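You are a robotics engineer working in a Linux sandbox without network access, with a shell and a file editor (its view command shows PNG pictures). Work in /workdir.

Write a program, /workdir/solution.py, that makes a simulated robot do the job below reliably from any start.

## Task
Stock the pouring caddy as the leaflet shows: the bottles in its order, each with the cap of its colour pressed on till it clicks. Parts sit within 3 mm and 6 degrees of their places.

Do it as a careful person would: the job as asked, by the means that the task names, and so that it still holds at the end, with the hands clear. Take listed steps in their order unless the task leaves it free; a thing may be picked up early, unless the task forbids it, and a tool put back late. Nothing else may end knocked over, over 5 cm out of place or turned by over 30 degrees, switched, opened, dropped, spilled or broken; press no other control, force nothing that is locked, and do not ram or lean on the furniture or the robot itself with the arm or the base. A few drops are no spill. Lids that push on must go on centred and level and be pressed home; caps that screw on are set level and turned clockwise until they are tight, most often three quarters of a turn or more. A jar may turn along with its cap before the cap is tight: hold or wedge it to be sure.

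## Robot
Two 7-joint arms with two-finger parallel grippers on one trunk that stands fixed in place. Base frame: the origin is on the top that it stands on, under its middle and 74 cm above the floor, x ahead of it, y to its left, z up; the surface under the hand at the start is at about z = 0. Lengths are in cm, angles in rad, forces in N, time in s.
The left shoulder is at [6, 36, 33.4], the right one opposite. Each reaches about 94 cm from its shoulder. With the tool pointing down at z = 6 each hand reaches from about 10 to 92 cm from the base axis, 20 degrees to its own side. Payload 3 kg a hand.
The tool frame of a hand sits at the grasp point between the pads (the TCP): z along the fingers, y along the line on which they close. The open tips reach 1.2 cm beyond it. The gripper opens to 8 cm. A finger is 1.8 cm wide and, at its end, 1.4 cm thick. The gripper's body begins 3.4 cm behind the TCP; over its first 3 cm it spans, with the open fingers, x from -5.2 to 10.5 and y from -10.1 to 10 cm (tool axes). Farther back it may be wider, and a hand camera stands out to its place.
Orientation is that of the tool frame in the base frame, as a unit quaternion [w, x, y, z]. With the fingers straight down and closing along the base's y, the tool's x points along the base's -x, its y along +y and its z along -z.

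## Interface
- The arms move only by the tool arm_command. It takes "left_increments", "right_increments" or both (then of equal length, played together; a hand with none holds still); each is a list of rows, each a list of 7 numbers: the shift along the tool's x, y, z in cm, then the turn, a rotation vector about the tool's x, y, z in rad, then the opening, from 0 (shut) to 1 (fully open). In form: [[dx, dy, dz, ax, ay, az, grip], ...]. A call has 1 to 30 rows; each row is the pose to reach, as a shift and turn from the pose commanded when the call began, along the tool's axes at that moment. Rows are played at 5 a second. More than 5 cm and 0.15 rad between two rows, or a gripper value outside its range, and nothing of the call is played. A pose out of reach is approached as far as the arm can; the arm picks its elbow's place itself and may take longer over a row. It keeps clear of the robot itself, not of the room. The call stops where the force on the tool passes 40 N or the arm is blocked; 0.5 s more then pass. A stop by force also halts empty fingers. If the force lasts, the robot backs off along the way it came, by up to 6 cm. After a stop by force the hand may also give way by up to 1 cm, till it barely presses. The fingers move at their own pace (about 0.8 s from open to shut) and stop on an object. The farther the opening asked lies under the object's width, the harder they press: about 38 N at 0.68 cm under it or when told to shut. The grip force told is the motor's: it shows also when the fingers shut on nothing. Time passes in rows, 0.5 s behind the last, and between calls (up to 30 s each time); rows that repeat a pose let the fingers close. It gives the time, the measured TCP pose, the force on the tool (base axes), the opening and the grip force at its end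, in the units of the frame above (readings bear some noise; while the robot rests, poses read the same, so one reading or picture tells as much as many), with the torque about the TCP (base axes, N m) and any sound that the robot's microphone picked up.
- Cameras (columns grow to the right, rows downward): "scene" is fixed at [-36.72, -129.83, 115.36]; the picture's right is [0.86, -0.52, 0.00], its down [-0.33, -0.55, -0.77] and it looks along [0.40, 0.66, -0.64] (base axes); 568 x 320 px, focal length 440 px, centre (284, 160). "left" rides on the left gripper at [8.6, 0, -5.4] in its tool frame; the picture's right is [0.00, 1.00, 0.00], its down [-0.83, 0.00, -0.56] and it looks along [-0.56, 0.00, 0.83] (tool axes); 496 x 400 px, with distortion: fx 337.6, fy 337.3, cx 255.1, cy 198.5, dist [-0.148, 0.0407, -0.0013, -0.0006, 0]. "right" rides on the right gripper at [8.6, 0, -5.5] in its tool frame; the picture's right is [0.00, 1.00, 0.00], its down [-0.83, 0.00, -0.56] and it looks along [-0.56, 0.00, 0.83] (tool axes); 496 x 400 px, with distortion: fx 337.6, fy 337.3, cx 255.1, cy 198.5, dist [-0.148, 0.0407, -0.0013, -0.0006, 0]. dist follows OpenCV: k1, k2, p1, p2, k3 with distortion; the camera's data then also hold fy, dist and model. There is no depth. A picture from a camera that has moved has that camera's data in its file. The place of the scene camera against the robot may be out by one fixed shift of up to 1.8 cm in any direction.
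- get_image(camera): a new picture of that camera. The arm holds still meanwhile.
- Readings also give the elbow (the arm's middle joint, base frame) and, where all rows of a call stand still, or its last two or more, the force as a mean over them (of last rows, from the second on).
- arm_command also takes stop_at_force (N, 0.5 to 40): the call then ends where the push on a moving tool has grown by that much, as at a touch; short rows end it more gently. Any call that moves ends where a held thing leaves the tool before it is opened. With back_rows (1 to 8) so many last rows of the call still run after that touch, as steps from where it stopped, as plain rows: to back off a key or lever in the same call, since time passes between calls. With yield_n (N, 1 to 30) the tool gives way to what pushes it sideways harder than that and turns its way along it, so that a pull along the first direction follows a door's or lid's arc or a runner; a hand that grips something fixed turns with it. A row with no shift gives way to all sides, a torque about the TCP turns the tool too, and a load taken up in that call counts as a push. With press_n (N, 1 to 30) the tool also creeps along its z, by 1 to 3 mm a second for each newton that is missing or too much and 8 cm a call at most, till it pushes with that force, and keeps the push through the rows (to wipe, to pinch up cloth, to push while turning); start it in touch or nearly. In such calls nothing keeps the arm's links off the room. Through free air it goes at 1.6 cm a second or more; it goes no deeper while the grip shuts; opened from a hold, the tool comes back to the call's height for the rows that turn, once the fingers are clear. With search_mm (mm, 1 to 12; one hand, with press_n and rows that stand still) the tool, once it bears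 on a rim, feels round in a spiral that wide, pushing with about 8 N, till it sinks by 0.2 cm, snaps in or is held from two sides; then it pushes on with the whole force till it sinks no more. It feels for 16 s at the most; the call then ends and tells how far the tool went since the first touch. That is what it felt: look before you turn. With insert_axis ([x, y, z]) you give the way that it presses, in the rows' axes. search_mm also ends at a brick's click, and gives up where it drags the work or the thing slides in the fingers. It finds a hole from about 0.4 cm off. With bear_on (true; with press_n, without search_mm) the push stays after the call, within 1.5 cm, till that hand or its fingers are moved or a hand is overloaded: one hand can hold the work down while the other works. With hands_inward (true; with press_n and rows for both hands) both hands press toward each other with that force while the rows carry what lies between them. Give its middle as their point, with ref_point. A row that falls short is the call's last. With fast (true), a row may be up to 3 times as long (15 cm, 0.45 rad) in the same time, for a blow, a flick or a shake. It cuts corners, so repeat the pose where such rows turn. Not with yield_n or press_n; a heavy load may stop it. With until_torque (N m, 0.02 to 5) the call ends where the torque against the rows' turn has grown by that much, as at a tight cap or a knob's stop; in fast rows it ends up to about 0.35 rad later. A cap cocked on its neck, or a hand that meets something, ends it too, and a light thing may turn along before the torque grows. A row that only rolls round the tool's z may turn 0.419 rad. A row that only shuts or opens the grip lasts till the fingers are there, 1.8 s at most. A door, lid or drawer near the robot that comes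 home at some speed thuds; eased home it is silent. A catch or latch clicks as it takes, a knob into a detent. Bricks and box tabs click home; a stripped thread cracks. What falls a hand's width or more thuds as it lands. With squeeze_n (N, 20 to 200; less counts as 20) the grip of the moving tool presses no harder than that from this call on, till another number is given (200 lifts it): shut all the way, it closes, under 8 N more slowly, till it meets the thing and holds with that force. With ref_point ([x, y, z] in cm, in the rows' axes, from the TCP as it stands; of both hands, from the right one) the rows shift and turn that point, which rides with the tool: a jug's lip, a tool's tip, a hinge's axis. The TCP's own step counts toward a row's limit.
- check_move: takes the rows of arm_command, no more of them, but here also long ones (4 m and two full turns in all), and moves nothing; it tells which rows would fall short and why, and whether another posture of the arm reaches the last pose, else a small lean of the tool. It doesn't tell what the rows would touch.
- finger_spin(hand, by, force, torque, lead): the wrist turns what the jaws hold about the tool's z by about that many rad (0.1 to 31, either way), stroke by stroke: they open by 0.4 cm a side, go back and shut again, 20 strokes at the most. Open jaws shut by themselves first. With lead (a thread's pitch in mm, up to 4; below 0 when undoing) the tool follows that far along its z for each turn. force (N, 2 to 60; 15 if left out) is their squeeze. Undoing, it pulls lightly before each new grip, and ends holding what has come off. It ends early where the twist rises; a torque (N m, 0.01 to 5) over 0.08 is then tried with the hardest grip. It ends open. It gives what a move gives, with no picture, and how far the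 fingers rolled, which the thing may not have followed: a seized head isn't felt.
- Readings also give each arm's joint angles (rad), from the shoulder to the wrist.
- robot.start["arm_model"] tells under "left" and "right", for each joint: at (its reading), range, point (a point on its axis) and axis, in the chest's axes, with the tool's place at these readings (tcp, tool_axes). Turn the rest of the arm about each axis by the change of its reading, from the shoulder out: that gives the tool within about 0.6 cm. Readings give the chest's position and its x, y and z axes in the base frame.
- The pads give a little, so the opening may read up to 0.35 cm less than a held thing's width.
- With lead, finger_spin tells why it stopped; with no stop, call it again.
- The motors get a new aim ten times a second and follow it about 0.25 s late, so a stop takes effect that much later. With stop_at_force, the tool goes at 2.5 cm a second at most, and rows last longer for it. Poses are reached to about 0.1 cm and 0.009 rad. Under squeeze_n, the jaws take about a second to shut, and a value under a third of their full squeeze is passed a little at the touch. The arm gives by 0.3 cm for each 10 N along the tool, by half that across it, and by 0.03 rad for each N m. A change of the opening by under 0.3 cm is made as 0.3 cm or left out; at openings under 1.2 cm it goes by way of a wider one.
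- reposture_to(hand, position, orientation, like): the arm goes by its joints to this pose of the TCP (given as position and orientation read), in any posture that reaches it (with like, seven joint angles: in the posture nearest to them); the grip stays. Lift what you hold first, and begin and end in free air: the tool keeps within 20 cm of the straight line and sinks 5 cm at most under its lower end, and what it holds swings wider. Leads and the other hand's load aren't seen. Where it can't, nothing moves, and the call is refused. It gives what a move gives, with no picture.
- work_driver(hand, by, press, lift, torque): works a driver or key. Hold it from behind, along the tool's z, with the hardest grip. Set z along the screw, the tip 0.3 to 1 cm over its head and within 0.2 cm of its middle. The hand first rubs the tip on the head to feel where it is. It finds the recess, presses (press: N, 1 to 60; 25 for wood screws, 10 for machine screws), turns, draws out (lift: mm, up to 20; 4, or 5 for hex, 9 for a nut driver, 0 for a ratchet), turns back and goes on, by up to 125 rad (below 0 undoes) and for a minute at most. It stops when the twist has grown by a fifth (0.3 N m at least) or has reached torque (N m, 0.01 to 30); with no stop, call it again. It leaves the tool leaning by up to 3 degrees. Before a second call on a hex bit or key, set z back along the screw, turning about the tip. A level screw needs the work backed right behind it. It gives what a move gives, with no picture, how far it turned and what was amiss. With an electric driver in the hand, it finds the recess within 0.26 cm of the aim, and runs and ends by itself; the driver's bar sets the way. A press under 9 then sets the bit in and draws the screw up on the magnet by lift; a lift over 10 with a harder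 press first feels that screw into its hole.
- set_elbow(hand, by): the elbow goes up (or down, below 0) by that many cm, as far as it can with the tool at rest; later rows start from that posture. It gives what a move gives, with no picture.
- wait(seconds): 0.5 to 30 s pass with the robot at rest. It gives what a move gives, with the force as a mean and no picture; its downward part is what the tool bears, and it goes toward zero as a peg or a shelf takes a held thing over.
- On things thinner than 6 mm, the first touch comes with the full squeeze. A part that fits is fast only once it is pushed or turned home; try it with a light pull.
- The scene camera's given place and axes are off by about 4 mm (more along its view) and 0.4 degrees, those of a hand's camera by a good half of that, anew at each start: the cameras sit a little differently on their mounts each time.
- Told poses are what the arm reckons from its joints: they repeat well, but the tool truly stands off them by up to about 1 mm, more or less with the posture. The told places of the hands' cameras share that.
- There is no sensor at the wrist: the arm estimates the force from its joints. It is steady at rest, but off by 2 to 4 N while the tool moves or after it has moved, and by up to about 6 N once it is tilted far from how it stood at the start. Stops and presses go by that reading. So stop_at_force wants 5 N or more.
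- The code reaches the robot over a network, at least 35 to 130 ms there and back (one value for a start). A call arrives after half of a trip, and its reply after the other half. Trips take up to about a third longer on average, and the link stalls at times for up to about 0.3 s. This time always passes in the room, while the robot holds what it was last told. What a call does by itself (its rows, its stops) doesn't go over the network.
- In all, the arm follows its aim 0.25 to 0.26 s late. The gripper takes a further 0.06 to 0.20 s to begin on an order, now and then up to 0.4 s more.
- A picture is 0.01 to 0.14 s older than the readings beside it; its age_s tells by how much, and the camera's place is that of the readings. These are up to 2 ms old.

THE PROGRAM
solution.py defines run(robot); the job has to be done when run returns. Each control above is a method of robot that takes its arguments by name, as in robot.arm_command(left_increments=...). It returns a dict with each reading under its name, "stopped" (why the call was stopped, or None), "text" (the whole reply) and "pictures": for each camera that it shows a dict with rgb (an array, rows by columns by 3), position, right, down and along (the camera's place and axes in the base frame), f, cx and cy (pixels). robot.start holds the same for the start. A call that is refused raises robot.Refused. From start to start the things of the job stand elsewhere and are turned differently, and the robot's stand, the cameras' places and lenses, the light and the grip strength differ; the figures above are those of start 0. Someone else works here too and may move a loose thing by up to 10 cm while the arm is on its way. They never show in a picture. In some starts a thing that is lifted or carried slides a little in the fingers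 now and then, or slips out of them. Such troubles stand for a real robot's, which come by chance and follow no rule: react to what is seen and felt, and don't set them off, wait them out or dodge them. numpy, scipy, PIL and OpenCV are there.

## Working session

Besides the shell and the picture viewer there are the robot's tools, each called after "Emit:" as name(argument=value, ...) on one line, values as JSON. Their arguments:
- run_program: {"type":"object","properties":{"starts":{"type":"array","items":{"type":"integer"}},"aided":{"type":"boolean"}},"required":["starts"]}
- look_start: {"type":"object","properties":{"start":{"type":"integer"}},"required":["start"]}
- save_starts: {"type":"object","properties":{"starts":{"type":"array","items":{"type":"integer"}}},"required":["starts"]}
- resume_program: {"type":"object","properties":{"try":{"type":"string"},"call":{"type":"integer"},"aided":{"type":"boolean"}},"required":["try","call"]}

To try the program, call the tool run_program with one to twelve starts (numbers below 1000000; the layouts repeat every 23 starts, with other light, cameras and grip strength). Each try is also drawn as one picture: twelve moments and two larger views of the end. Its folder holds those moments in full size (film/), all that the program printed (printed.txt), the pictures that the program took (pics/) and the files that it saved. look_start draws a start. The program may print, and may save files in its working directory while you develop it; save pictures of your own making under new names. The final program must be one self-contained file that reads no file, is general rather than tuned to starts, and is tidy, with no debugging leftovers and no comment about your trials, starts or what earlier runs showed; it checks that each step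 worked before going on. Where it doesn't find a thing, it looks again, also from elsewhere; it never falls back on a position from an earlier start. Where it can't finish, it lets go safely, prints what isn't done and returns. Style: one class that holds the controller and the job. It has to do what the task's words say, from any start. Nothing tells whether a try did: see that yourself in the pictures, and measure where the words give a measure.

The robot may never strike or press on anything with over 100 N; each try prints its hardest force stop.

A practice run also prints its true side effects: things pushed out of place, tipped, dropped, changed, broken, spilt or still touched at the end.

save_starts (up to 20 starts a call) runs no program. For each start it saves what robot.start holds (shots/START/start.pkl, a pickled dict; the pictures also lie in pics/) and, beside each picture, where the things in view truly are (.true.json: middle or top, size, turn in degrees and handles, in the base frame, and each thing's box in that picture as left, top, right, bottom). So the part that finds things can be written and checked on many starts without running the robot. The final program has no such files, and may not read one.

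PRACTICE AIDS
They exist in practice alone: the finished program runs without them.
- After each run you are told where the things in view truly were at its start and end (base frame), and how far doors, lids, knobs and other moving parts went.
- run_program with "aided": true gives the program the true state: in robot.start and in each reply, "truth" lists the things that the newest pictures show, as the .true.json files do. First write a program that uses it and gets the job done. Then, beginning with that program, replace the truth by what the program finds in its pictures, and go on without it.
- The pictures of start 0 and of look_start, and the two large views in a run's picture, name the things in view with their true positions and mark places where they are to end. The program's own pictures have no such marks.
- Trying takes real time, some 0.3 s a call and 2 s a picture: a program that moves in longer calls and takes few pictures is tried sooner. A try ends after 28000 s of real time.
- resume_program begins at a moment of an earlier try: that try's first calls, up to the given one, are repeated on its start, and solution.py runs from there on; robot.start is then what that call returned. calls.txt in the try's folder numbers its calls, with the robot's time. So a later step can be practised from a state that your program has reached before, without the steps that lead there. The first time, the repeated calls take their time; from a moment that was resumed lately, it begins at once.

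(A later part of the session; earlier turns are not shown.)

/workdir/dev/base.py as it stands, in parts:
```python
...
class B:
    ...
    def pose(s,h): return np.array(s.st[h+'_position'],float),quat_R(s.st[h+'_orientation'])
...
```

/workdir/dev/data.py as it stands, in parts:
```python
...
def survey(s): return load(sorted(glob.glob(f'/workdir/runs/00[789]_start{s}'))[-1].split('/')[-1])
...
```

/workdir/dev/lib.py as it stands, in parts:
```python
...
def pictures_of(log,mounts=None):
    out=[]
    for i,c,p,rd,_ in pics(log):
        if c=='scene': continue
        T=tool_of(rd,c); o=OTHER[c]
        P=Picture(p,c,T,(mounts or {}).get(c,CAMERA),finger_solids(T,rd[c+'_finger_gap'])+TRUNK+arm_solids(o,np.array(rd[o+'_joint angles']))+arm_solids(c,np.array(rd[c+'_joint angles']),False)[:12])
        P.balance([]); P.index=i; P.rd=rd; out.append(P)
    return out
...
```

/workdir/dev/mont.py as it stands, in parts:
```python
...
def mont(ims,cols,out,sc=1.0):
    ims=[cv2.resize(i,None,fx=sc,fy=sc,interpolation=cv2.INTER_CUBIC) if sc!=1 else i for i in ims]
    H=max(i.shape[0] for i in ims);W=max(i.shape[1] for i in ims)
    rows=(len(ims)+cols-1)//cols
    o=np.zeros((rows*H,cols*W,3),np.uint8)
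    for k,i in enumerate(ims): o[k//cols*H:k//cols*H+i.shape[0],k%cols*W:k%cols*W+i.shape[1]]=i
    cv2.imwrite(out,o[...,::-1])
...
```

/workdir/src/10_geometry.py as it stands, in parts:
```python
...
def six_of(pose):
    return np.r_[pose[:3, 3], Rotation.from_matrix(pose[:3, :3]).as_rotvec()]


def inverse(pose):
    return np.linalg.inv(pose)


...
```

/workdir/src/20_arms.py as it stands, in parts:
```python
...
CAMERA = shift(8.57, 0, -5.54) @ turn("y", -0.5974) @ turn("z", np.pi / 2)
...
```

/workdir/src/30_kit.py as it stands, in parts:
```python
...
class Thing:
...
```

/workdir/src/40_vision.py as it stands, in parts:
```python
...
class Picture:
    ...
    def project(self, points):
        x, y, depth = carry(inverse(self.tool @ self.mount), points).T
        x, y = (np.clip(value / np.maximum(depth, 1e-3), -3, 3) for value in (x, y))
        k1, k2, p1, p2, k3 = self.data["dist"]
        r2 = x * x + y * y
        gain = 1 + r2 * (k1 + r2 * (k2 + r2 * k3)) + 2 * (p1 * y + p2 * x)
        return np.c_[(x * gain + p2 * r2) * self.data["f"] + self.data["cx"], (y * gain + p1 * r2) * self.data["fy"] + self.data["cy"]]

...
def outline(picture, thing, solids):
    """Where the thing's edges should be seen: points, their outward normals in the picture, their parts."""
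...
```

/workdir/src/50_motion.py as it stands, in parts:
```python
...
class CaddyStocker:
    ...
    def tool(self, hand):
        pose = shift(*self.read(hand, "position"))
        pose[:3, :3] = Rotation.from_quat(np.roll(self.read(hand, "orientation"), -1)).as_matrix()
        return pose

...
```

```bash
cd /workdir && cat src/50_motion.py dev/hook.py dev/lib.py dev/data.py dev/rec.py dev/x_survey.py
```

```text
# ------------------------------------------------------------------------ controller and job

CRUISE = 13.5  # Height above which hands and loads cross the table.
Reach = namedtuple("Reach", "cost hand tool hover posture")


class Setback(Exception):
    """A step did not work."""


class CaddyStocker:
    """Drives the robot and does the job."""

    # ---- talking to the robot

    def call(self, control, **arguments):
        """Runs a control and returns why it was stopped, if it was."""
        try:
            reply = getattr(self.robot, control)(**arguments)
        except self.robot.Refused as refusal:
            raise Setback(f"{control} was refused: {refusal}") from refusal
        self.reading.update(reply)
        return reply["stopped"]

    def read(self, hand, name):
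        return np.array(self.reading[f"{hand}_{name}"], float)

    def tool(self, hand):
        pose = shift(*self.read(hand, "position"))
        pose[:3, :3] = Rotation.from_quat(np.roll(self.read(hand, "orientation"), -1)).as_matrix()
        return pose

    def posture(self, hand):
        return self.read(hand, "joint angles")

    def play(self, hand, steps, **options):
        rows = [[*map(float, step), self.opening[hand] / FULL_GAP] for step in steps]
        return self.call("arm_command", **{f"{hand}_increments": rows}, **options)

    def glide(self, hand, goal, stride=3.0, **options):
        """Moves the tool along a straight line, by at most stride for each row."""
        way = six_of(inverse(self.tool(hand)) @ goal)
        count = min(int(max(norm(way[:3]) / stride, norm(way[3:]) / 0.1)) + 1, 30)
        return self.play(hand, np.linspace(0, way, count + 1)[1:], **options)

    def set_fingers(self, hand, opening, **options):
        self.opening[hand] = float(np.clip(opening, 0, FULL_GAP))
        self.play(hand, [np.zeros(6)], **options)

    # ---- planning motions

    def room(self, hand, postures, scene, spheres):
        """For each posture the gap to the scene and to the arm itself, beyond what is the least allowed."""
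        frames = link_frames(hand, postures)
        wrist, wrist_radii = link_spheres(frames, (5, 6))
        upper, upper_radii = link_spheres(frames, (1, 2))
        gripper = carry(frames[:, 8], spheres[:, :3])
        far, far_radii = np.hstack([wrist[:, 3:], gripper[:, ::3]]), np.r_[wrist_radii[3:], spheres[::3, 3]]
        own = norm(far[:, :, None] - upper[:, None]) - far_radii[:, None] - upper_radii
        fore = norm(gripper[:, 7:, None] - wrist[:, None, :5]) - spheres[7:, 3, None] - wrist_radii[:5]
        return np.min([scene.room(*link_spheres(frames, range(2, 7))) - 0.8, scene.room(gripper, spheres[:, 3]),
                       own.min((1, 2)), fore.min((1, 2))], axis=0)

    def route(self, hand, goal, scene, spheres):
        """Postures from the present one to the goal between which the arm can swing freely."""
        start = self.posture(hand)
        rng = np.random.default_rng(0)
        vias = (start + rng.uniform(size=(600, 1)) * (goal - start)
                + rng.normal(size=(600, 7)) * np.linspace(0.15, 0.9, 600)[:, None] * (1, 1, 0.6, 1, 0.6, 0.7, 1))
        end_room = self.room(hand, np.array([start, goal]), scene, spheres)

        def passable(a, b):
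            path = np.linspace(a, b, int(np.abs(b - a).max() / 0.035) + 2)
            wanted = np.minimum(1.5, np.min([room - 0.1 + 4 * np.abs(path - end).max(1)
                                             for room, end in zip(end_room, (start, goal))], axis=0))
            return all((self.room(hand, path[first::5], scene, spheres) >= wanted[first::5]).all()
                       for first in (2, 4, 0, 1, 3) if first < len(path))

        if passable(start, goal):
            return [start, goal]
        vias = vias[limit_room(vias).min(1) > 0.1]
        nodes = np.vstack([goal, vias[self.room(hand, vias, scene, spheres) > 2.5][:150]])
        to_goal = norm(nodes - goal) + 0.5 * (np.arange(len(nodes)) > 0)
        queue, reached = [(0.0, 0.0, -1, ())], set()
        for _ in range(2500):
            if not queue:
                break
            _, length, node, trail = heapq.heappop(queue)
            points = [start] + [nodes[index] for index in trail]
            if node in reached or trail and not passable(*points[-2:]):
                continue
            if node == 0:
                return points
            reached.add(node)
            lengths = length + norm(nodes - points[-1]) + 0.5
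            for index, total in enumerate(lengths):
                heapq.heappush(queue, (total + 3 * to_goal[index], total, index, trail + (index,)))
        raise Setback(f"no free way for the {hand} arm")

    def travel(self, hand, goal):
        """Swings an arm to a posture, high over the table."""
        points = self.route(hand, goal, self.scene(hand, crossing=True), self.spheres(hand))
            for posture in np.linspace(a, b, int(np.abs(b - a)[:6].max() / 0.9) + 2)[1:]:
                pose = tool_at(hand, posture)
                stopped = self.call("reposture_to", hand=hand, position=pose[:3, 3].tolist(), like=posture.tolist(),
                                    orientation=np.roll(Rotation.from_matrix(pose[:3, :3]).as_quat(), 1).tolist())
                if stopped:
                    raise Setback(stopped)


# ==== DEV HOOK (not in the final build)
import pickle as _pickle, time as _time


class _Recorder:
    def __init__(self, robot):
        self._r, self.log = robot, []
        self.Refused, self.start = robot.Refused, robot.start
        self.log.append(("start", {}, dict(robot.start)))
        self.truth = robot.start.get("truth")

    def __getattr__(self, name):
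        def f(**kw):
            try:
                r = getattr(self._r, name)(**kw)
            except self._r.Refused as e:
                self.log.append((name, kw, str(e))); print("REFUSED", name, e)
                raise
            self.log.append((name, kw, dict(r)))
            if r.get("truth") is not None: self.truth = r["truth"]
            if r.get("stopped"): print(f"  [{len(self.log) - 1}] t={r.get('clock')} STOP {name}: {r['stopped']}")
            return r
        return f

    def save(self):
        _pickle.dump(self.log, open("rec.pkl", "wb"))
import sys,glob; sys.path.insert(0,'/workdir/dev')
from data import *
for _f in sorted(glob.glob('/workdir/src/[0-9]*.py')): exec(compile(open(_f).read(),_f,'exec'))
np.set_printoptions(precision=2,suppress=True,linewidth=220)
KINDS={'pouring caddy':(CADDY,'brown',0),'split cup':(SPLIT_CUP,'white',90),'cup divider':(DIVIDER,'teal',90),'paint stirrer':(STIRRER,'table',0),'measuring cup':(MEASURING_CUP,'sky',0),'flower strainer':(STRAINER,'pink',0),'small black canvas':(CANVAS,'black',0)}
def true_thing(t):
    n=t['name']
    if n.endswith('paint bottle'): sh,c,a=BOTTLE,n.split()[0],0
    elif n.endswith('spout cap'): sh,c,a=CAP,n.split()[0],0
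    elif n in KINDS: sh,c,a=KINDS[n]
    else: return None
    return Thing(sh,c,shift(*t['centre'])@turn('z',np.radians(t['yaw']+a))@turn('y',-np.radians(t['tilt']) if t['tilt']>20 else 0)@shift(*-sh.middle))
def true_things(s): return [t for t in map(true_thing,truth(s)) if t]
def tool_of(rd,h):
    T=shift(*rd[h+'_position']); T[:3,:3]=Rotation.from_quat(np.roll(rd[h+'_orientation'],-1)).as_matrix(); return T
def pictures_of(log,mounts=None):
    out=[]
    for i,c,p,rd,_ in pics(log):
        if c=='scene': continue
        T=tool_of(rd,c); o=OTHER[c]
        P=Picture(p,c,T,(mounts or {}).get(c,CAMERA),finger_solids(T,rd[c+'_finger_gap'])+TRUNK+arm_solids(o,np.array(rd[o+'_joint angles']))+arm_solids(c,np.array(rd[c+'_joint angles']),False)[:12])
        P.balance([]); P.index=i; P.rd=rd; out.append(P)
    return out
def draw(P,things,solids=(),sc=2,crop=None,col=(0,255,0)):
    im=cv2.resize(P.data['rgb'],None,fx=sc,fy=sc,interpolation=cv2.INTER_CUBIC); al=[]
    for t in things:
        pts,n,_=outline(P,t,solids); uv=(P.project(pts)+.5)*sc-.5 if len(pts) else np.zeros((0,2)); al.append(uv)
        for u in uv: cv2.circle(im,tuple(np.int32(u*16)),12,col,-1,shift=4)
    if crop:
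        c=np.vstack(al).mean(0).astype(int); im=cv2.copyMakeBorder(im,crop,crop,crop,crop,0)[c[1]:c[1]+2*crop,c[0]:c[0]+2*crop]
    return np.ascontiguousarray(im[::-1,::-1])
import sys,glob,re,json; sys.path.insert(0,'/workdir/dev')
from rec import *
def survey(s): return load(sorted(glob.glob(f'/workdir/runs/00[789]_start{s}'))[-1].split('/')[-1])
def truth(s):
    d={}
    L=[r['truth'] for n,k,r in survey(s) if isinstance(r,dict) and r.get('truth')]
    L+=[json.load(open(f'/workdir/shots/{s}/pics/000_{c}.true.json'))['things'] for c in ['scene','left','right']]
    for T in L:
        for t in (T['things'] if isinstance(T,dict) else T): d.setdefault((t['name'],tuple(np.round(np.array(t['centre'])/1.0)) if t['name'] in('cup divider','paint stirrer') else 0),t)
    return list(d.values())
import pickle,sys,numpy as np,cv2
sys.path.insert(0,'/workdir/dev')
from mont import mont
def load(run): return pickle.load(open(f'/workdir/runs/{run}/rec.pkl','rb'))
def pics(log):
    "(call index, camera, picture dict, readings before, truth)"
    rd={};out=[]
    for i,(n,kw,r) in enumerate(log):
        if isinstance(r,str): continue
        rd={**rd,**r}
        if n=='get_image': out.append((i,kw['camera'],r['pictures'][kw['camera']],rd,r.get('truth')))
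    return out
if __name__=='__main__':
    P=pics(load(sys.argv[1]))
    if sys.argv[2]!='all':
        if ':' in sys.argv[2]:
            a,b=map(int,sys.argv[2].split(':')); P=[p for p in P if a<=p[0]<=b]
        else: P=[p for k in sys.argv[2].split(',') for p in P if p[0]==int(k)]
    ims=[]
    for i,c,p,rd,t in P:
        im=np.ascontiguousarray(p['rgb'][::-1,::-1] if c!='scene' else p['rgb']).copy()
        cv2.putText(im,f'{i} {c}',(200,15),0,.5,(255,0,0),1); ims.append(im)
    mont(ims,int(sys.argv[3]),'/workdir/pics/m.png',float(sys.argv[4]))
np.set_printoptions(precision=2, suppress=True, linewidth=200)
class Dev(CaddyStocker):
    def __init__(self, robot):
        self.robot=robot; self.reading=dict(robot.start); self.opening=dict.fromkeys(HANDS,FULL_GAP)
    def spheres(self,hand): return hand_spheres(self.opening[hand])
    def scene(self,hand,crossing=False):
        o=OTHER[hand]
        return Solids(TRUNK+arm_solids(o,self.posture(o))+[box((-50,-200,-20),(100,200,14)),box((70,-200,0),(100,200,200)),box((56,-200,0),(100,200,33))])
    def view(self,hand,target,dist):
        cams=np.array([shift(*target)@turn('z',h)@turn('y',s)@shift(z=dist)@DOWN@turn('z',np.pi/2) for s in(0,-0.2,-0.4) for h in around(12)])
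        tools=cams@inverse(CAMERA)
        Q,I=solve_postures(hand,tools)
        c=posture_cost(Q,self.posture(hand))+(I//12)*0.3
        o=np.argsort(c)[:400]
        ok=self.room(hand,Q[o],self.scene(hand),self.spheres(hand))>2
        if not ok.any(): print('no view',target); return
        q=Q[o[ok][0]]
        self.travel(hand,q)
        self.call('wait',seconds=0.5); self.call('get_image',camera=hand)
    def go(self):
        for h in HANDS:
            T=self.tool(h); G=T.copy(); G[2,3]=39; self.glide(h,G); G[0,3]=min(G[0,3],46); self.glide(h,G)
        self.travel('right',PARKS[0])
        for x,y in [(44,0),(44,27),(44,54),(44,81),(16,81),(20,54),(20,27),(18,0)]: self.view('left',(x,y,0),45)
        self.travel('left',PARKS[0])
        for x,y in [(16,-54),(44,-54),(44,-27),(20,-27),(18,0)]: self.view('right',(x,y,0),45)
        self.travel('right',PARKS[0]); self.call('get_image',camera='scene')
def run(robot):
    rec=_Recorder(robot)
    try: Dev(rec).go()
    finally: rec.save()
```

```bash
cd /workdir && cat dev/t6.py dev/t11.py dev/meas.py dev/x_side.py dev/mont.py; ls runs; ls start0/pics; cat shots/0/pics/000_scene.true.json | head -c 5000
```

```text
from data import *
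from meas import proj
ims=[]
for s in [int(a) for a in sys.argv[1:]]:
    T=truth(s); cad=[t for t in T if t['name']=='pouring caddy'][0]['centre']
    X,Y=np.meshgrid(np.arange(85,-25,-.25),np.arange(cad[1]+75,cad[1]-65,-.25),indexing='ij')
    P=np.stack([X,Y,0*X],-1).reshape(-1,3); best=np.full(len(P),1e9); out=np.zeros((len(P),3),np.uint8)
    for i,c,p,rd,t in pics(survey(s)):
        if c=='scene': continue
        uv=proj(p,P); d=np.linalg.norm(P-p['position'],axis=1)
        ok=(uv[:,0]>0)&(uv[:,0]<495)&(uv[:,1]>0)&(uv[:,1]<399)&(d<70)&~((uv[:,1]>285)&(abs(uv[:,0]-255)>115))&(d<best)
        out[ok]=p['rgb'][uv[ok,1].astype(int),uv[ok,0].astype(int)]; best[ok]=d[ok]
    im=out.reshape(X.shape+(3,)).copy()
    for x in range(-20,85,10): cv2.putText(im,str(x),(0,int((85-x)*4)),0,.35,(255,0,0)); cv2.line(im,(0,int((85-x)*4)),(20,int((85-x)*4)),(255,0,0))
    for y in range(-80,130,10): cv2.putText(im,str(y),(int((cad[1]+75-y)*4),435),0,.35,(255,0,0))
    cv2.putText(im,f'start {s}',(30,20),0,.6,(255,0,0),2); ims.append(im)
mont(ims,3,'/workdir/pics/m.png',1)
from lib import *
import time
Ps=pictures_of(load('011_start0'))+pictures_of(load('010_start0'))
T=true_things(0); S=lambda t:[x for o in T if o is not t for x in o.solids]
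ims=[]
for k,shape,col in [(1,SPLIT_CUP,0),(2,SPLIT_CUP,0),(4,CANVAS,0),(17,STRAINER,0),(18,STRAINER,0),(11,DIVIDER,0),(12,STIRRER,0),(13,STIRRER,0),(15,BOTTLE,'red'),(5,BOTTLE,'yellow'),(0,CAP,'red'),(1,CAP,'orange')]:
    t=[t for t in T if t.shape is shape and (not col or t.colour==col)][0]
    t0=time.time(); f=fit(t,[Ps[k]],S(t),(.3,.3,0,0,0,.1 if shape.spins<ROUND else .5*(shape is CAP))); print(k,t,round(f.quality,2),six_of(inverse(t.pose)@f.pose),round(time.time()-t0,3))
    ims.append(draw(Ps[k],[replace(t,pose=f.pose)],S(t),2.5 if shape is not CAP else 5,220))
mont(ims,4,'pics/m.png')
import sys; sys.path.insert(0,'/workdir/dev')
import numpy as np,cv2,pickle
from mont import mont
def proj(p,X):
    Rc=np.stack([p['right'],p['down'],p['along']],1); c=(np.asarray(X,float)-p['position'])@Rc
    return cv2.projectPoints(c.reshape(-1,3),np.zeros(3),np.zeros(3),np.array([[p['f'],0,p['cx']],[0,p.get('fy',p['f']),p['cy']],[0,0,1]]),np.array(p.get('dist',np.zeros(5)),float))[0][:,0]
def rect(p,o,eu,ev,ur,vr,sc,grid=1,gam=.75,pr=proj):
    U,V=np.meshgrid(np.arange(ur[0],ur[1],1/sc),np.arange(vr[1],vr[0],-1/sc))
    X=np.array(o,float)+U[...,None]*np.array(eu,float)+V[...,None]*np.array(ev,float)
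    uv=pr(p,X.reshape(-1,3)).reshape(U.shape+(2,)).astype(np.float32)
    im=cv2.remap(p['rgb'] if isinstance(p,dict) else p.rgb,uv[...,0],uv[...,1],cv2.INTER_CUBIC); im=(255*(im/255)**gam).astype(np.uint8)
    g=im.copy()
    if grid:
      for u in np.arange(np.ceil(ur[0]/grid)*grid,ur[1],grid):
        x=int(round((u-ur[0])*sc)); cv2.line(g,(x,0),(x,4000),(0,255,0),1);cv2.putText(im,'%g'%u,(x,12),0,.4,(255,0,0));cv2.putText(g,'%g'%u,(x,12),0,.4,(255,0,0))
      for v in np.arange(np.ceil(vr[0]/grid)*grid,vr[1],grid):
        y=int(round((vr[1]-v)*sc)); cv2.line(g,(0,y),(4000,y),(0,255,0),1);cv2.putText(im,'%g'%v,(0,y),0,.4,(255,0,0));cv2.putText(g,'%g'%v,(0,y),0,.4,(255,0,0))
    return cv2.addWeighted(im,.65,g,.35,0)
def side(p,c,ur,vr,sc,**k):
    d=np.array([c[0],c[1],0])-p['position'];d[2]=0;d/=np.linalg.norm(d)
    return rect(p,[c[0],c[1],0],[d[1],-d[0],0],[0,0,1],ur,vr,sc,**k)
np.set_printoptions(precision=2, suppress=True, linewidth=200)
class Dev(CaddyStocker):
    def __init__(self, robot):
        self.robot=robot; self.reading=dict(robot.start); self.opening=dict.fromkeys(HANDS,FULL_GAP)
    def spheres(self,hand): return hand_spheres(self.opening[hand])
    def scene(self,hand,crossing=False):
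        o=OTHER[hand]
        return Solids(TRUNK+arm_solids(o,self.posture(o))+[box((-50,-200,-20),(100,200,6.5)),box((-50,-25,0),(100,200,12.5)),box((70,-200,0),(100,200,200)),box((50,46,0),(100,200,200)),
          box((0,-23,0),(20,23,35),shift(52,-13,0)@turn('y',0.45))])
    def view(self,hand,target,dist,slant,heads):
        cams=np.array([shift(*target)@turn('z',h)@turn('y',-slant)@shift(z=dist)@DOWN@turn('z',np.pi/2+r) for h in heads for r in (0,)])
        tools=cams@inverse(CAMERA)
        Q,I=solve_postures(hand,tools)
        if not len(Q): print('no ik',target); return
        c=posture_cost(Q,self.posture(hand))
        o=np.argsort(c)[:600]
        ok=self.room(hand,Q[o],self.scene(hand),self.spheres(hand))>1
        if not ok.any(): print('no view',target); return
        for k in o[ok][:60:12]:
            try: self.travel(hand,Q[k]); break
            except Setback as e: print(target,Q[k],e)
        self.call('wait',seconds=0.5); self.call('get_image',camera=hand)
    def go(self):
        for h in HANDS:
            T=self.tool(h); G=T.copy(); G[2,3]=39; self.glide(h,G); G[0,3]=min(G[0,3],46); self.glide(h,G)
        self.travel('left',PARKS[0])
        r=np.radians
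        for a in [((22.9,-36.1,3),17,0.8,r([-90,-120,120,180])),((36.5,-40.5,3),17,0.7,r([0])),((36.5,-40.5,3),17,0.0,r([0])),((36.5,-40.5,3),17,0.7,r([90])),
                  ((49.7,-40.7,1),17,0.8,r([20])),((19,-21,1),22,0.7,r([-90,90])),((17.6,-36.5,1),17,0.8,r([-90,90])),((0,0,6),28,1.0,r([90,100,110,120])),((0,0,6),28,0.9,r([150,160,170,180])),((6,36,8),45,1.1,r([90,100,110])),((6,36,5),35,0.8,r([100,110,120])),
                  ((58,-34,13),40,1.1,r([90])),((30,-85,3),35,0.9,r([-90,-60]))]:
            self.view('right',*a)
        self.travel('right',PARKS[0])
        for a in [((46,-9,5),22,0.8,r([-90,-80,-70])),((46,-18,7),24,0.8,r([-60,-50])),((46,-14,6),24,0.7,r([0])),((58,8,13),30,1.1,r([-90,-80])),((39.9,11,6),20,1.0,r([0,-20,20])),((6,36,4),30,0.6,r([-90,-100,-120,-140]))]:
            self.view('left',*a)
def run(robot):
    rec=_Recorder(robot)
    try: Dev(rec).go()
    finally: rec.save()
import sys,pickle,cv2,numpy as np
def mont(ims,cols,out,sc=1.0):
    ims=[cv2.resize(i,None,fx=sc,fy=sc,interpolation=cv2.INTER_CUBIC) if sc!=1 else i for i in ims]
    H=max(i.shape[0] for i in ims);W=max(i.shape[1] for i in ims)
    rows=(len(ims)+cols-1)//cols
    o=np.zeros((rows*H,cols*W,3),np.uint8)
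    for k,i in enumerate(ims): o[k//cols*H:k//cols*H+i.shape[0],k%cols*W:k%cols*W+i.shape[1]]=i
    cv2.imwrite(out,o[...,::-1])
if __name__=='__main__':
    L=pickle.load(open(sys.argv[1]+'/log.pkl','rb'))
    idx=[int(a) for a in sys.argv[2].split(',')]
    mont([np.ascontiguousarray(L[i]['rgb'][::-1,::-1] if L[i]['cam']!='scene' else L[i]['rgb']) for i in idx],int(sys.argv[3]),'/workdir/pics/m.png',float(sys.argv[4]))
003_start0
004_start0
005_start0
006_start0
007_start0
007_start9
008_start1
008_start10
008_start11
008_start12
008_start2
008_start3
008_start4
008_start5
008_start6
008_start7
008_start8
009_start13
009_start14
009_start15
009_start16
009_start17
009_start18
009_start19
009_start20
009_start21
009_start22
010_start0
011_start0
000_left.json
000_left.png
000_right.json
000_right.png
000_scene.json
000_scene.png
{"time_s": 0.0, "things": [{"name": "pouring caddy", "centre": [30.7, -13.7, 2.1], "size": [35.6, 15.0, 4.2], "yaw": -90.0, "tilt": 0, "foot_top_z": [0.0, 4.2], "box": [262, 135, 322, 202]}, {"name": "red paint bottle", "centre": [39.9, 11.0, 4.9], "size": [3.6, 3.6, 9.8], "yaw": 43.0, "tilt": 0, "foot_top_z": [0.0, 9.8], "box": [267, 113, 275, 134]}, {"name": "orange paint bottle", "centre": [15.9, 25.6, 4.9], "size": [3.6, 3.6, 9.8], "yaw": 33.0, "tilt": 0, "foot_top_z": [0.0, 9.8], "box": [204, 123, 211, 134]}, {"name": "yellow paint bottle", "centre": [11.2, -7.7, 4.9], "size": [3.6, 3.6, 9.8], "yaw": 166.0, "tilt": 0, "foot_top_z": [0.0, 9.8], "box": [226, 158, 234, 180]}, {"name": "blue paint bottle", "centre": [50.0, 13.9, 4.9], "size": [3.6, 3.6, 9.8], "yaw": -147.0, "tilt": 0, "foot_top_z": [0.0, 9.8], "box": [283, 104, 291, 124]}, {"name": "purple paint bottle", "centre": [46.5, 5.3, 4.9], "size": [3.6, 3.6, 9.8], "yaw": -58.0, "tilt":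 0, "foot_top_z": [0.0, 9.8], "box": [286, 115, 295, 136]}, {"name": "split cup", "centre": [36.5, -40.5, 2.5], "size": [7.8, 5.0, 5.0], "yaw": -97.0, "tilt": 0, "foot_top_z": [0.0, 5.0], "box": [321, 186, 344, 213]}, {"name": "cup divider", "centre": [46.3, -6.3, 3.8], "size": [0.3, 4.3, 6.6], "yaw": -92.0, "tilt": 0, "foot_top_z": [0.5, 7.1], "box": [300, 133, 309, 144]}, {"name": "paint stirrer", "centre": [46.0, -16.1, 6.3], "size": [1.8, 0.3, 11.5], "yaw": -2.0, "tilt": 2, "foot_top_z": [0.5, 12.0], "box": [315, 136, 319, 156]}, {"name": "cup divider", "centre": [46.2, -11.3, 3.8], "size": [0.3, 4.3, 6.6], "yaw": -92.0, "tilt": 0, "foot_top_z": [0.5, 7.1], "box": [306, 139, 315, 151]}, {"name": "paint stirrer", "centre": [45.9, -21.1, 6.3], "size": [1.8, 0.3, 11.5], "yaw": -2.0, "tilt": 2, "foot_top_z": [0.5, 12.0], "box": [321, 143, 326, 163]}, {"name": "measuring cup", "centre": [22.9, -36.1, 2.4], "size": [3.8, 3.8, 4.8], "yaw": 179.0, "tilt": 0, "foot_top_z": [0.0, 4.8], "box": [289, 197, 300, 214]}, {"name": "flower strainer", "centre": [36.5, -51.3, 2.7], "size": [4.8, 4.8, 5.3], "yaw": 116.0, "tilt": 0, "foot_top_z": [0.0, 5.3], "box": [344, 207, 358, 225]}, {"name": "small black canvas", "centre": [49.7, -40.7, 0.9], "size": [5.0, 5.0, 1.8], "yaw": 44.0, "tilt": 0, "foot_top_z": [0.0, 1.8], "box": [353, 183, 368, 197]}, {"name": "red spout cap", "centre": [17.6, -36.5, 0.9], "size": [1.7, 1.7, 2.4], "yaw": -107.0, "tilt": 90, "foot_top_z": [0.0, 1.7], "box": [280, 212, 286, 219]}, {"name": "orange spout cap", "centre": [45.7, -26.6, 0.9], "size": [1.7, 1.7, 2.4], "yaw": -130.0, "tilt": 90, "foot_top_z": [0.0, 1.7]}]}
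```

View /workdir/start0/pics/000_scene.png

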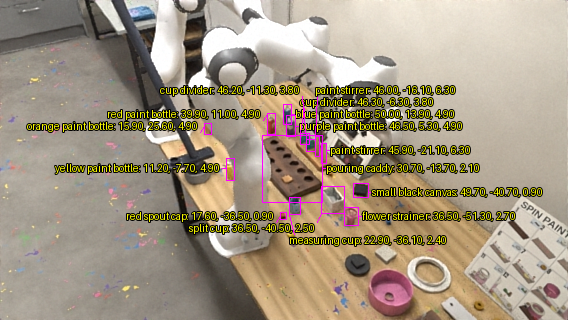

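```bash
cd /workdir && python3 dev/t6.py 0 3 5 8 9 13 && cp pics/m.png pics/a.png && python3 dev/t11.py && cp pics/m.png pics/b.png
```

```text
1 white split cup 0.62 [ 0.2 -0.2  0.   0.   0.  -0. ] 0.017
2 white split cup 0.88 [ 0.11 -0.15  0.    0.    0.   -0.01] 0.015
4 black canvas 0.79 [ 0.03 -0.14  0.    0.    0.    0.  ] 0.01
17 pink strainer 0.44 [-0.16 -0.01  0.    0.    0.    0.  ] 0.011
18 pink strainer 0.53 [-0.2  -0.06  0.    0.    0.    0.  ] 0.01
11 teal divider 0.28 [ 0.1   0.22  0.    0.    0.   -0.03] 0.01
12 table stirrer 0.44 [ 0.01  0.11  0.    0.    0.   -0.11] 0.008
13 table stirrer 0.43 [ 0.09 -0.09  0.    0.    0.   -0.11] 0.008
15 red bottle 0.64 [-0.02 -0.07  0.    0.    0.    0.  ] 0.012
5 yellow bottle 0.39 [-0.14 -0.22  0.    0.    0.   -0.  ] 0.011
0 red cap 0.59 [ 0.   -0.24 -0.15  0.03 -0.    0.  ] 0.007
1 orange cap 0.3 [ 0.    0.   -0.14  0.09  0.    0.  ] 0.008
```

View /workdir/pics/a.png

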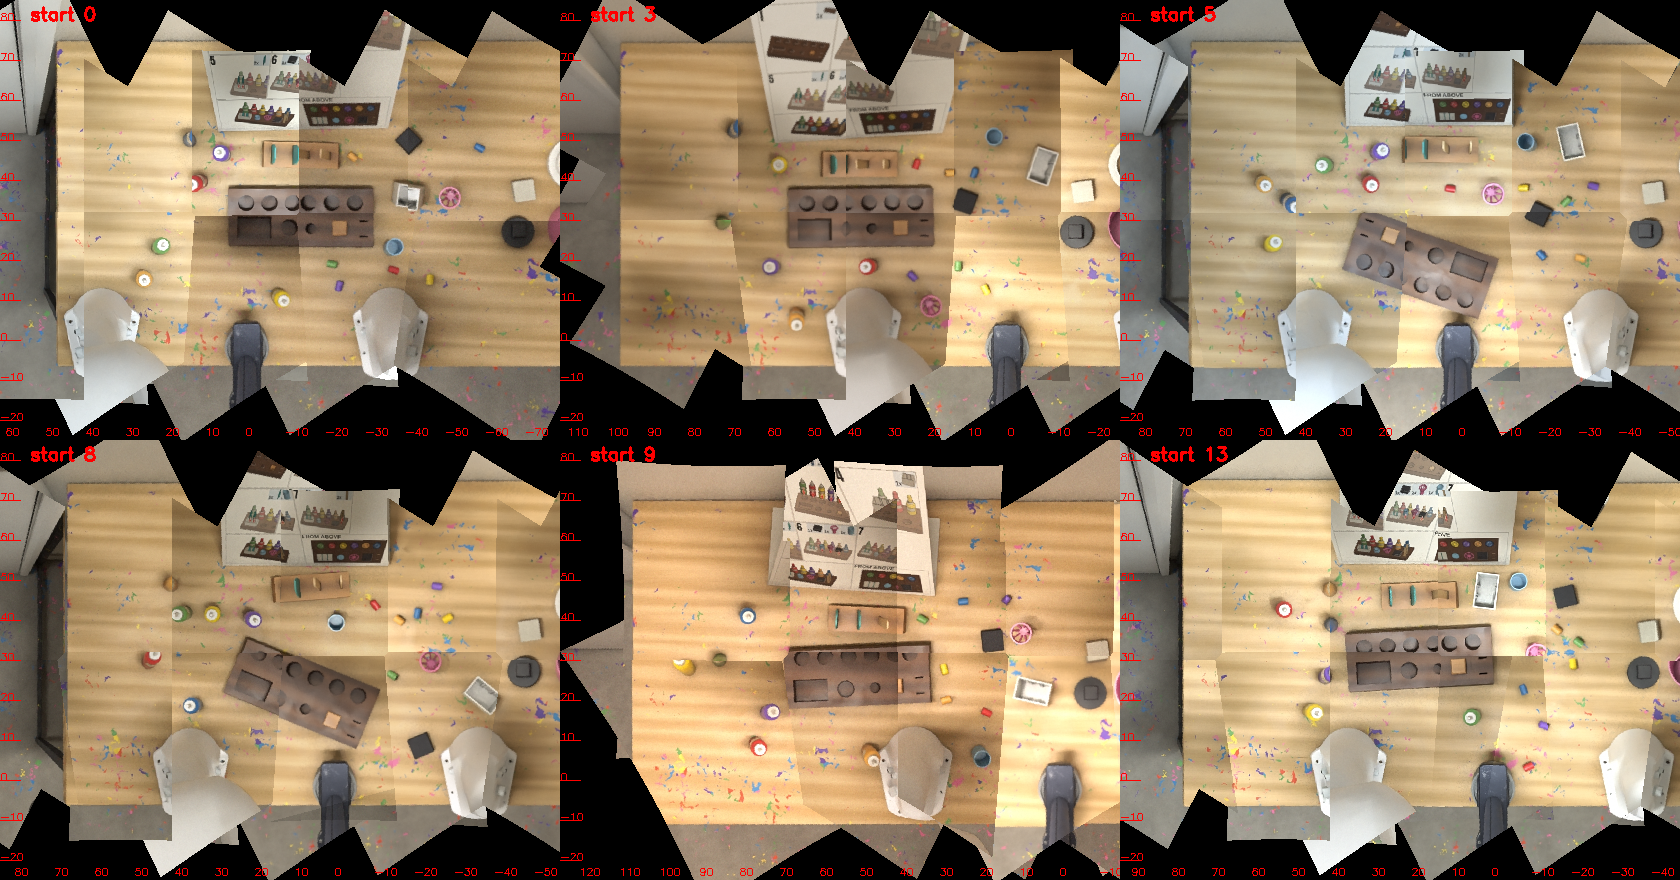

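View /workdir/pics/b.png

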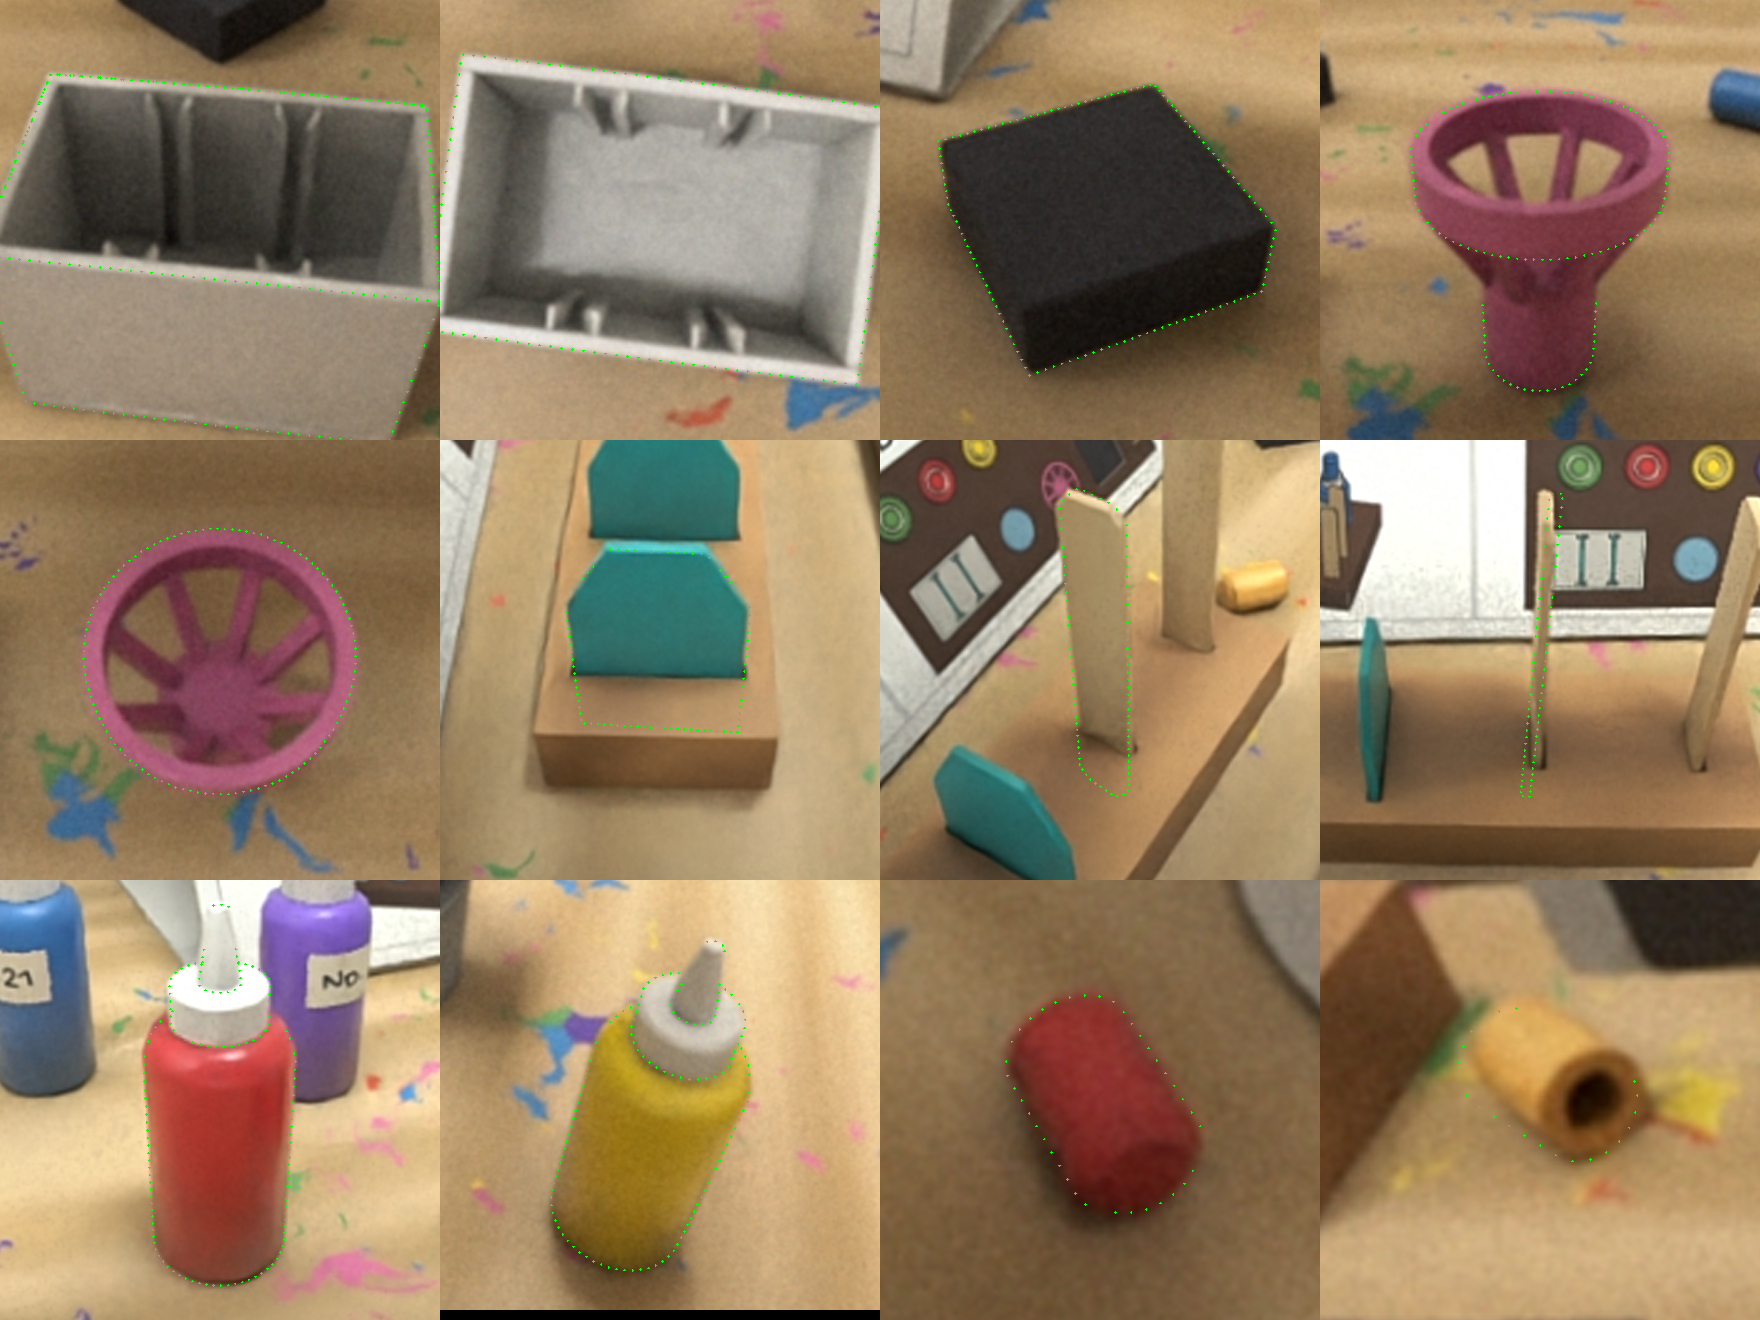

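```bash
cd /workdir && cat > dev/t12.py <<'EOF'
from lib import *
ims=[]
for s in (0,3,9):
    Ps=pictures_of(survey(s))
    for P in (Ps[1],Ps[-2]):
        P.robot=[]
        t=Thing(PADS,'black',P.tool.copy())
        f=fit(t,[P],[],(.22,.22,.22,.004,.004,.004),P.tool@CAMERA)
        print(s,P.hand,round(f.quality,2),six_of(inverse(P.tool@CAMERA)@f.pose@CAMERA)*(1,1,1,100,100,100),P.rd[P.hand+'_finger_gap'])
        t.pose=f.pose
        im=cv2.resize(np.uint8(255*(P.data['rgb']/255)**.6),None,fx=4,fy=4,interpolation=cv2.INTER_CUBIC)
        pts,n,_=outline(P,t,[]); uv=(P.project(pts)+.5)*4-.5
        for u in uv: cv2.circle(im,tuple(np.int32(u*16)),14,(0,255,0),-1,shift=4)
        ims+=[im[1000:,100:700],im[1000:,1340:1940]]
mont(ims[:2]+ims[6:10],3,'pics/m.png')
EOF
python3 dev/t12.py
```

```text
0 left 0.62 [-0.02 -0.02 -0.02 -0.05 -0.08 -0.19] 8.0
0 right 0.6 [-0.11  0.09 -0.14 -0.08 -0.13 -0.16] 8.0
3 left 0.55 [-0.14  0.04  0.24 -0.02  0.1   0.31] 8.01
3 right 0.61 [ 0.11 -0.23 -0.02  0.01  0.05  0.08] 8.01
9 left 0.64 [ 0.15  0.09 -0.01 -0.09  0.16  0.24] 8.0
9 right 0.6 [ 0.21 -0.09  0.15 -0.03 -0.05 -0.35] 8.0
```

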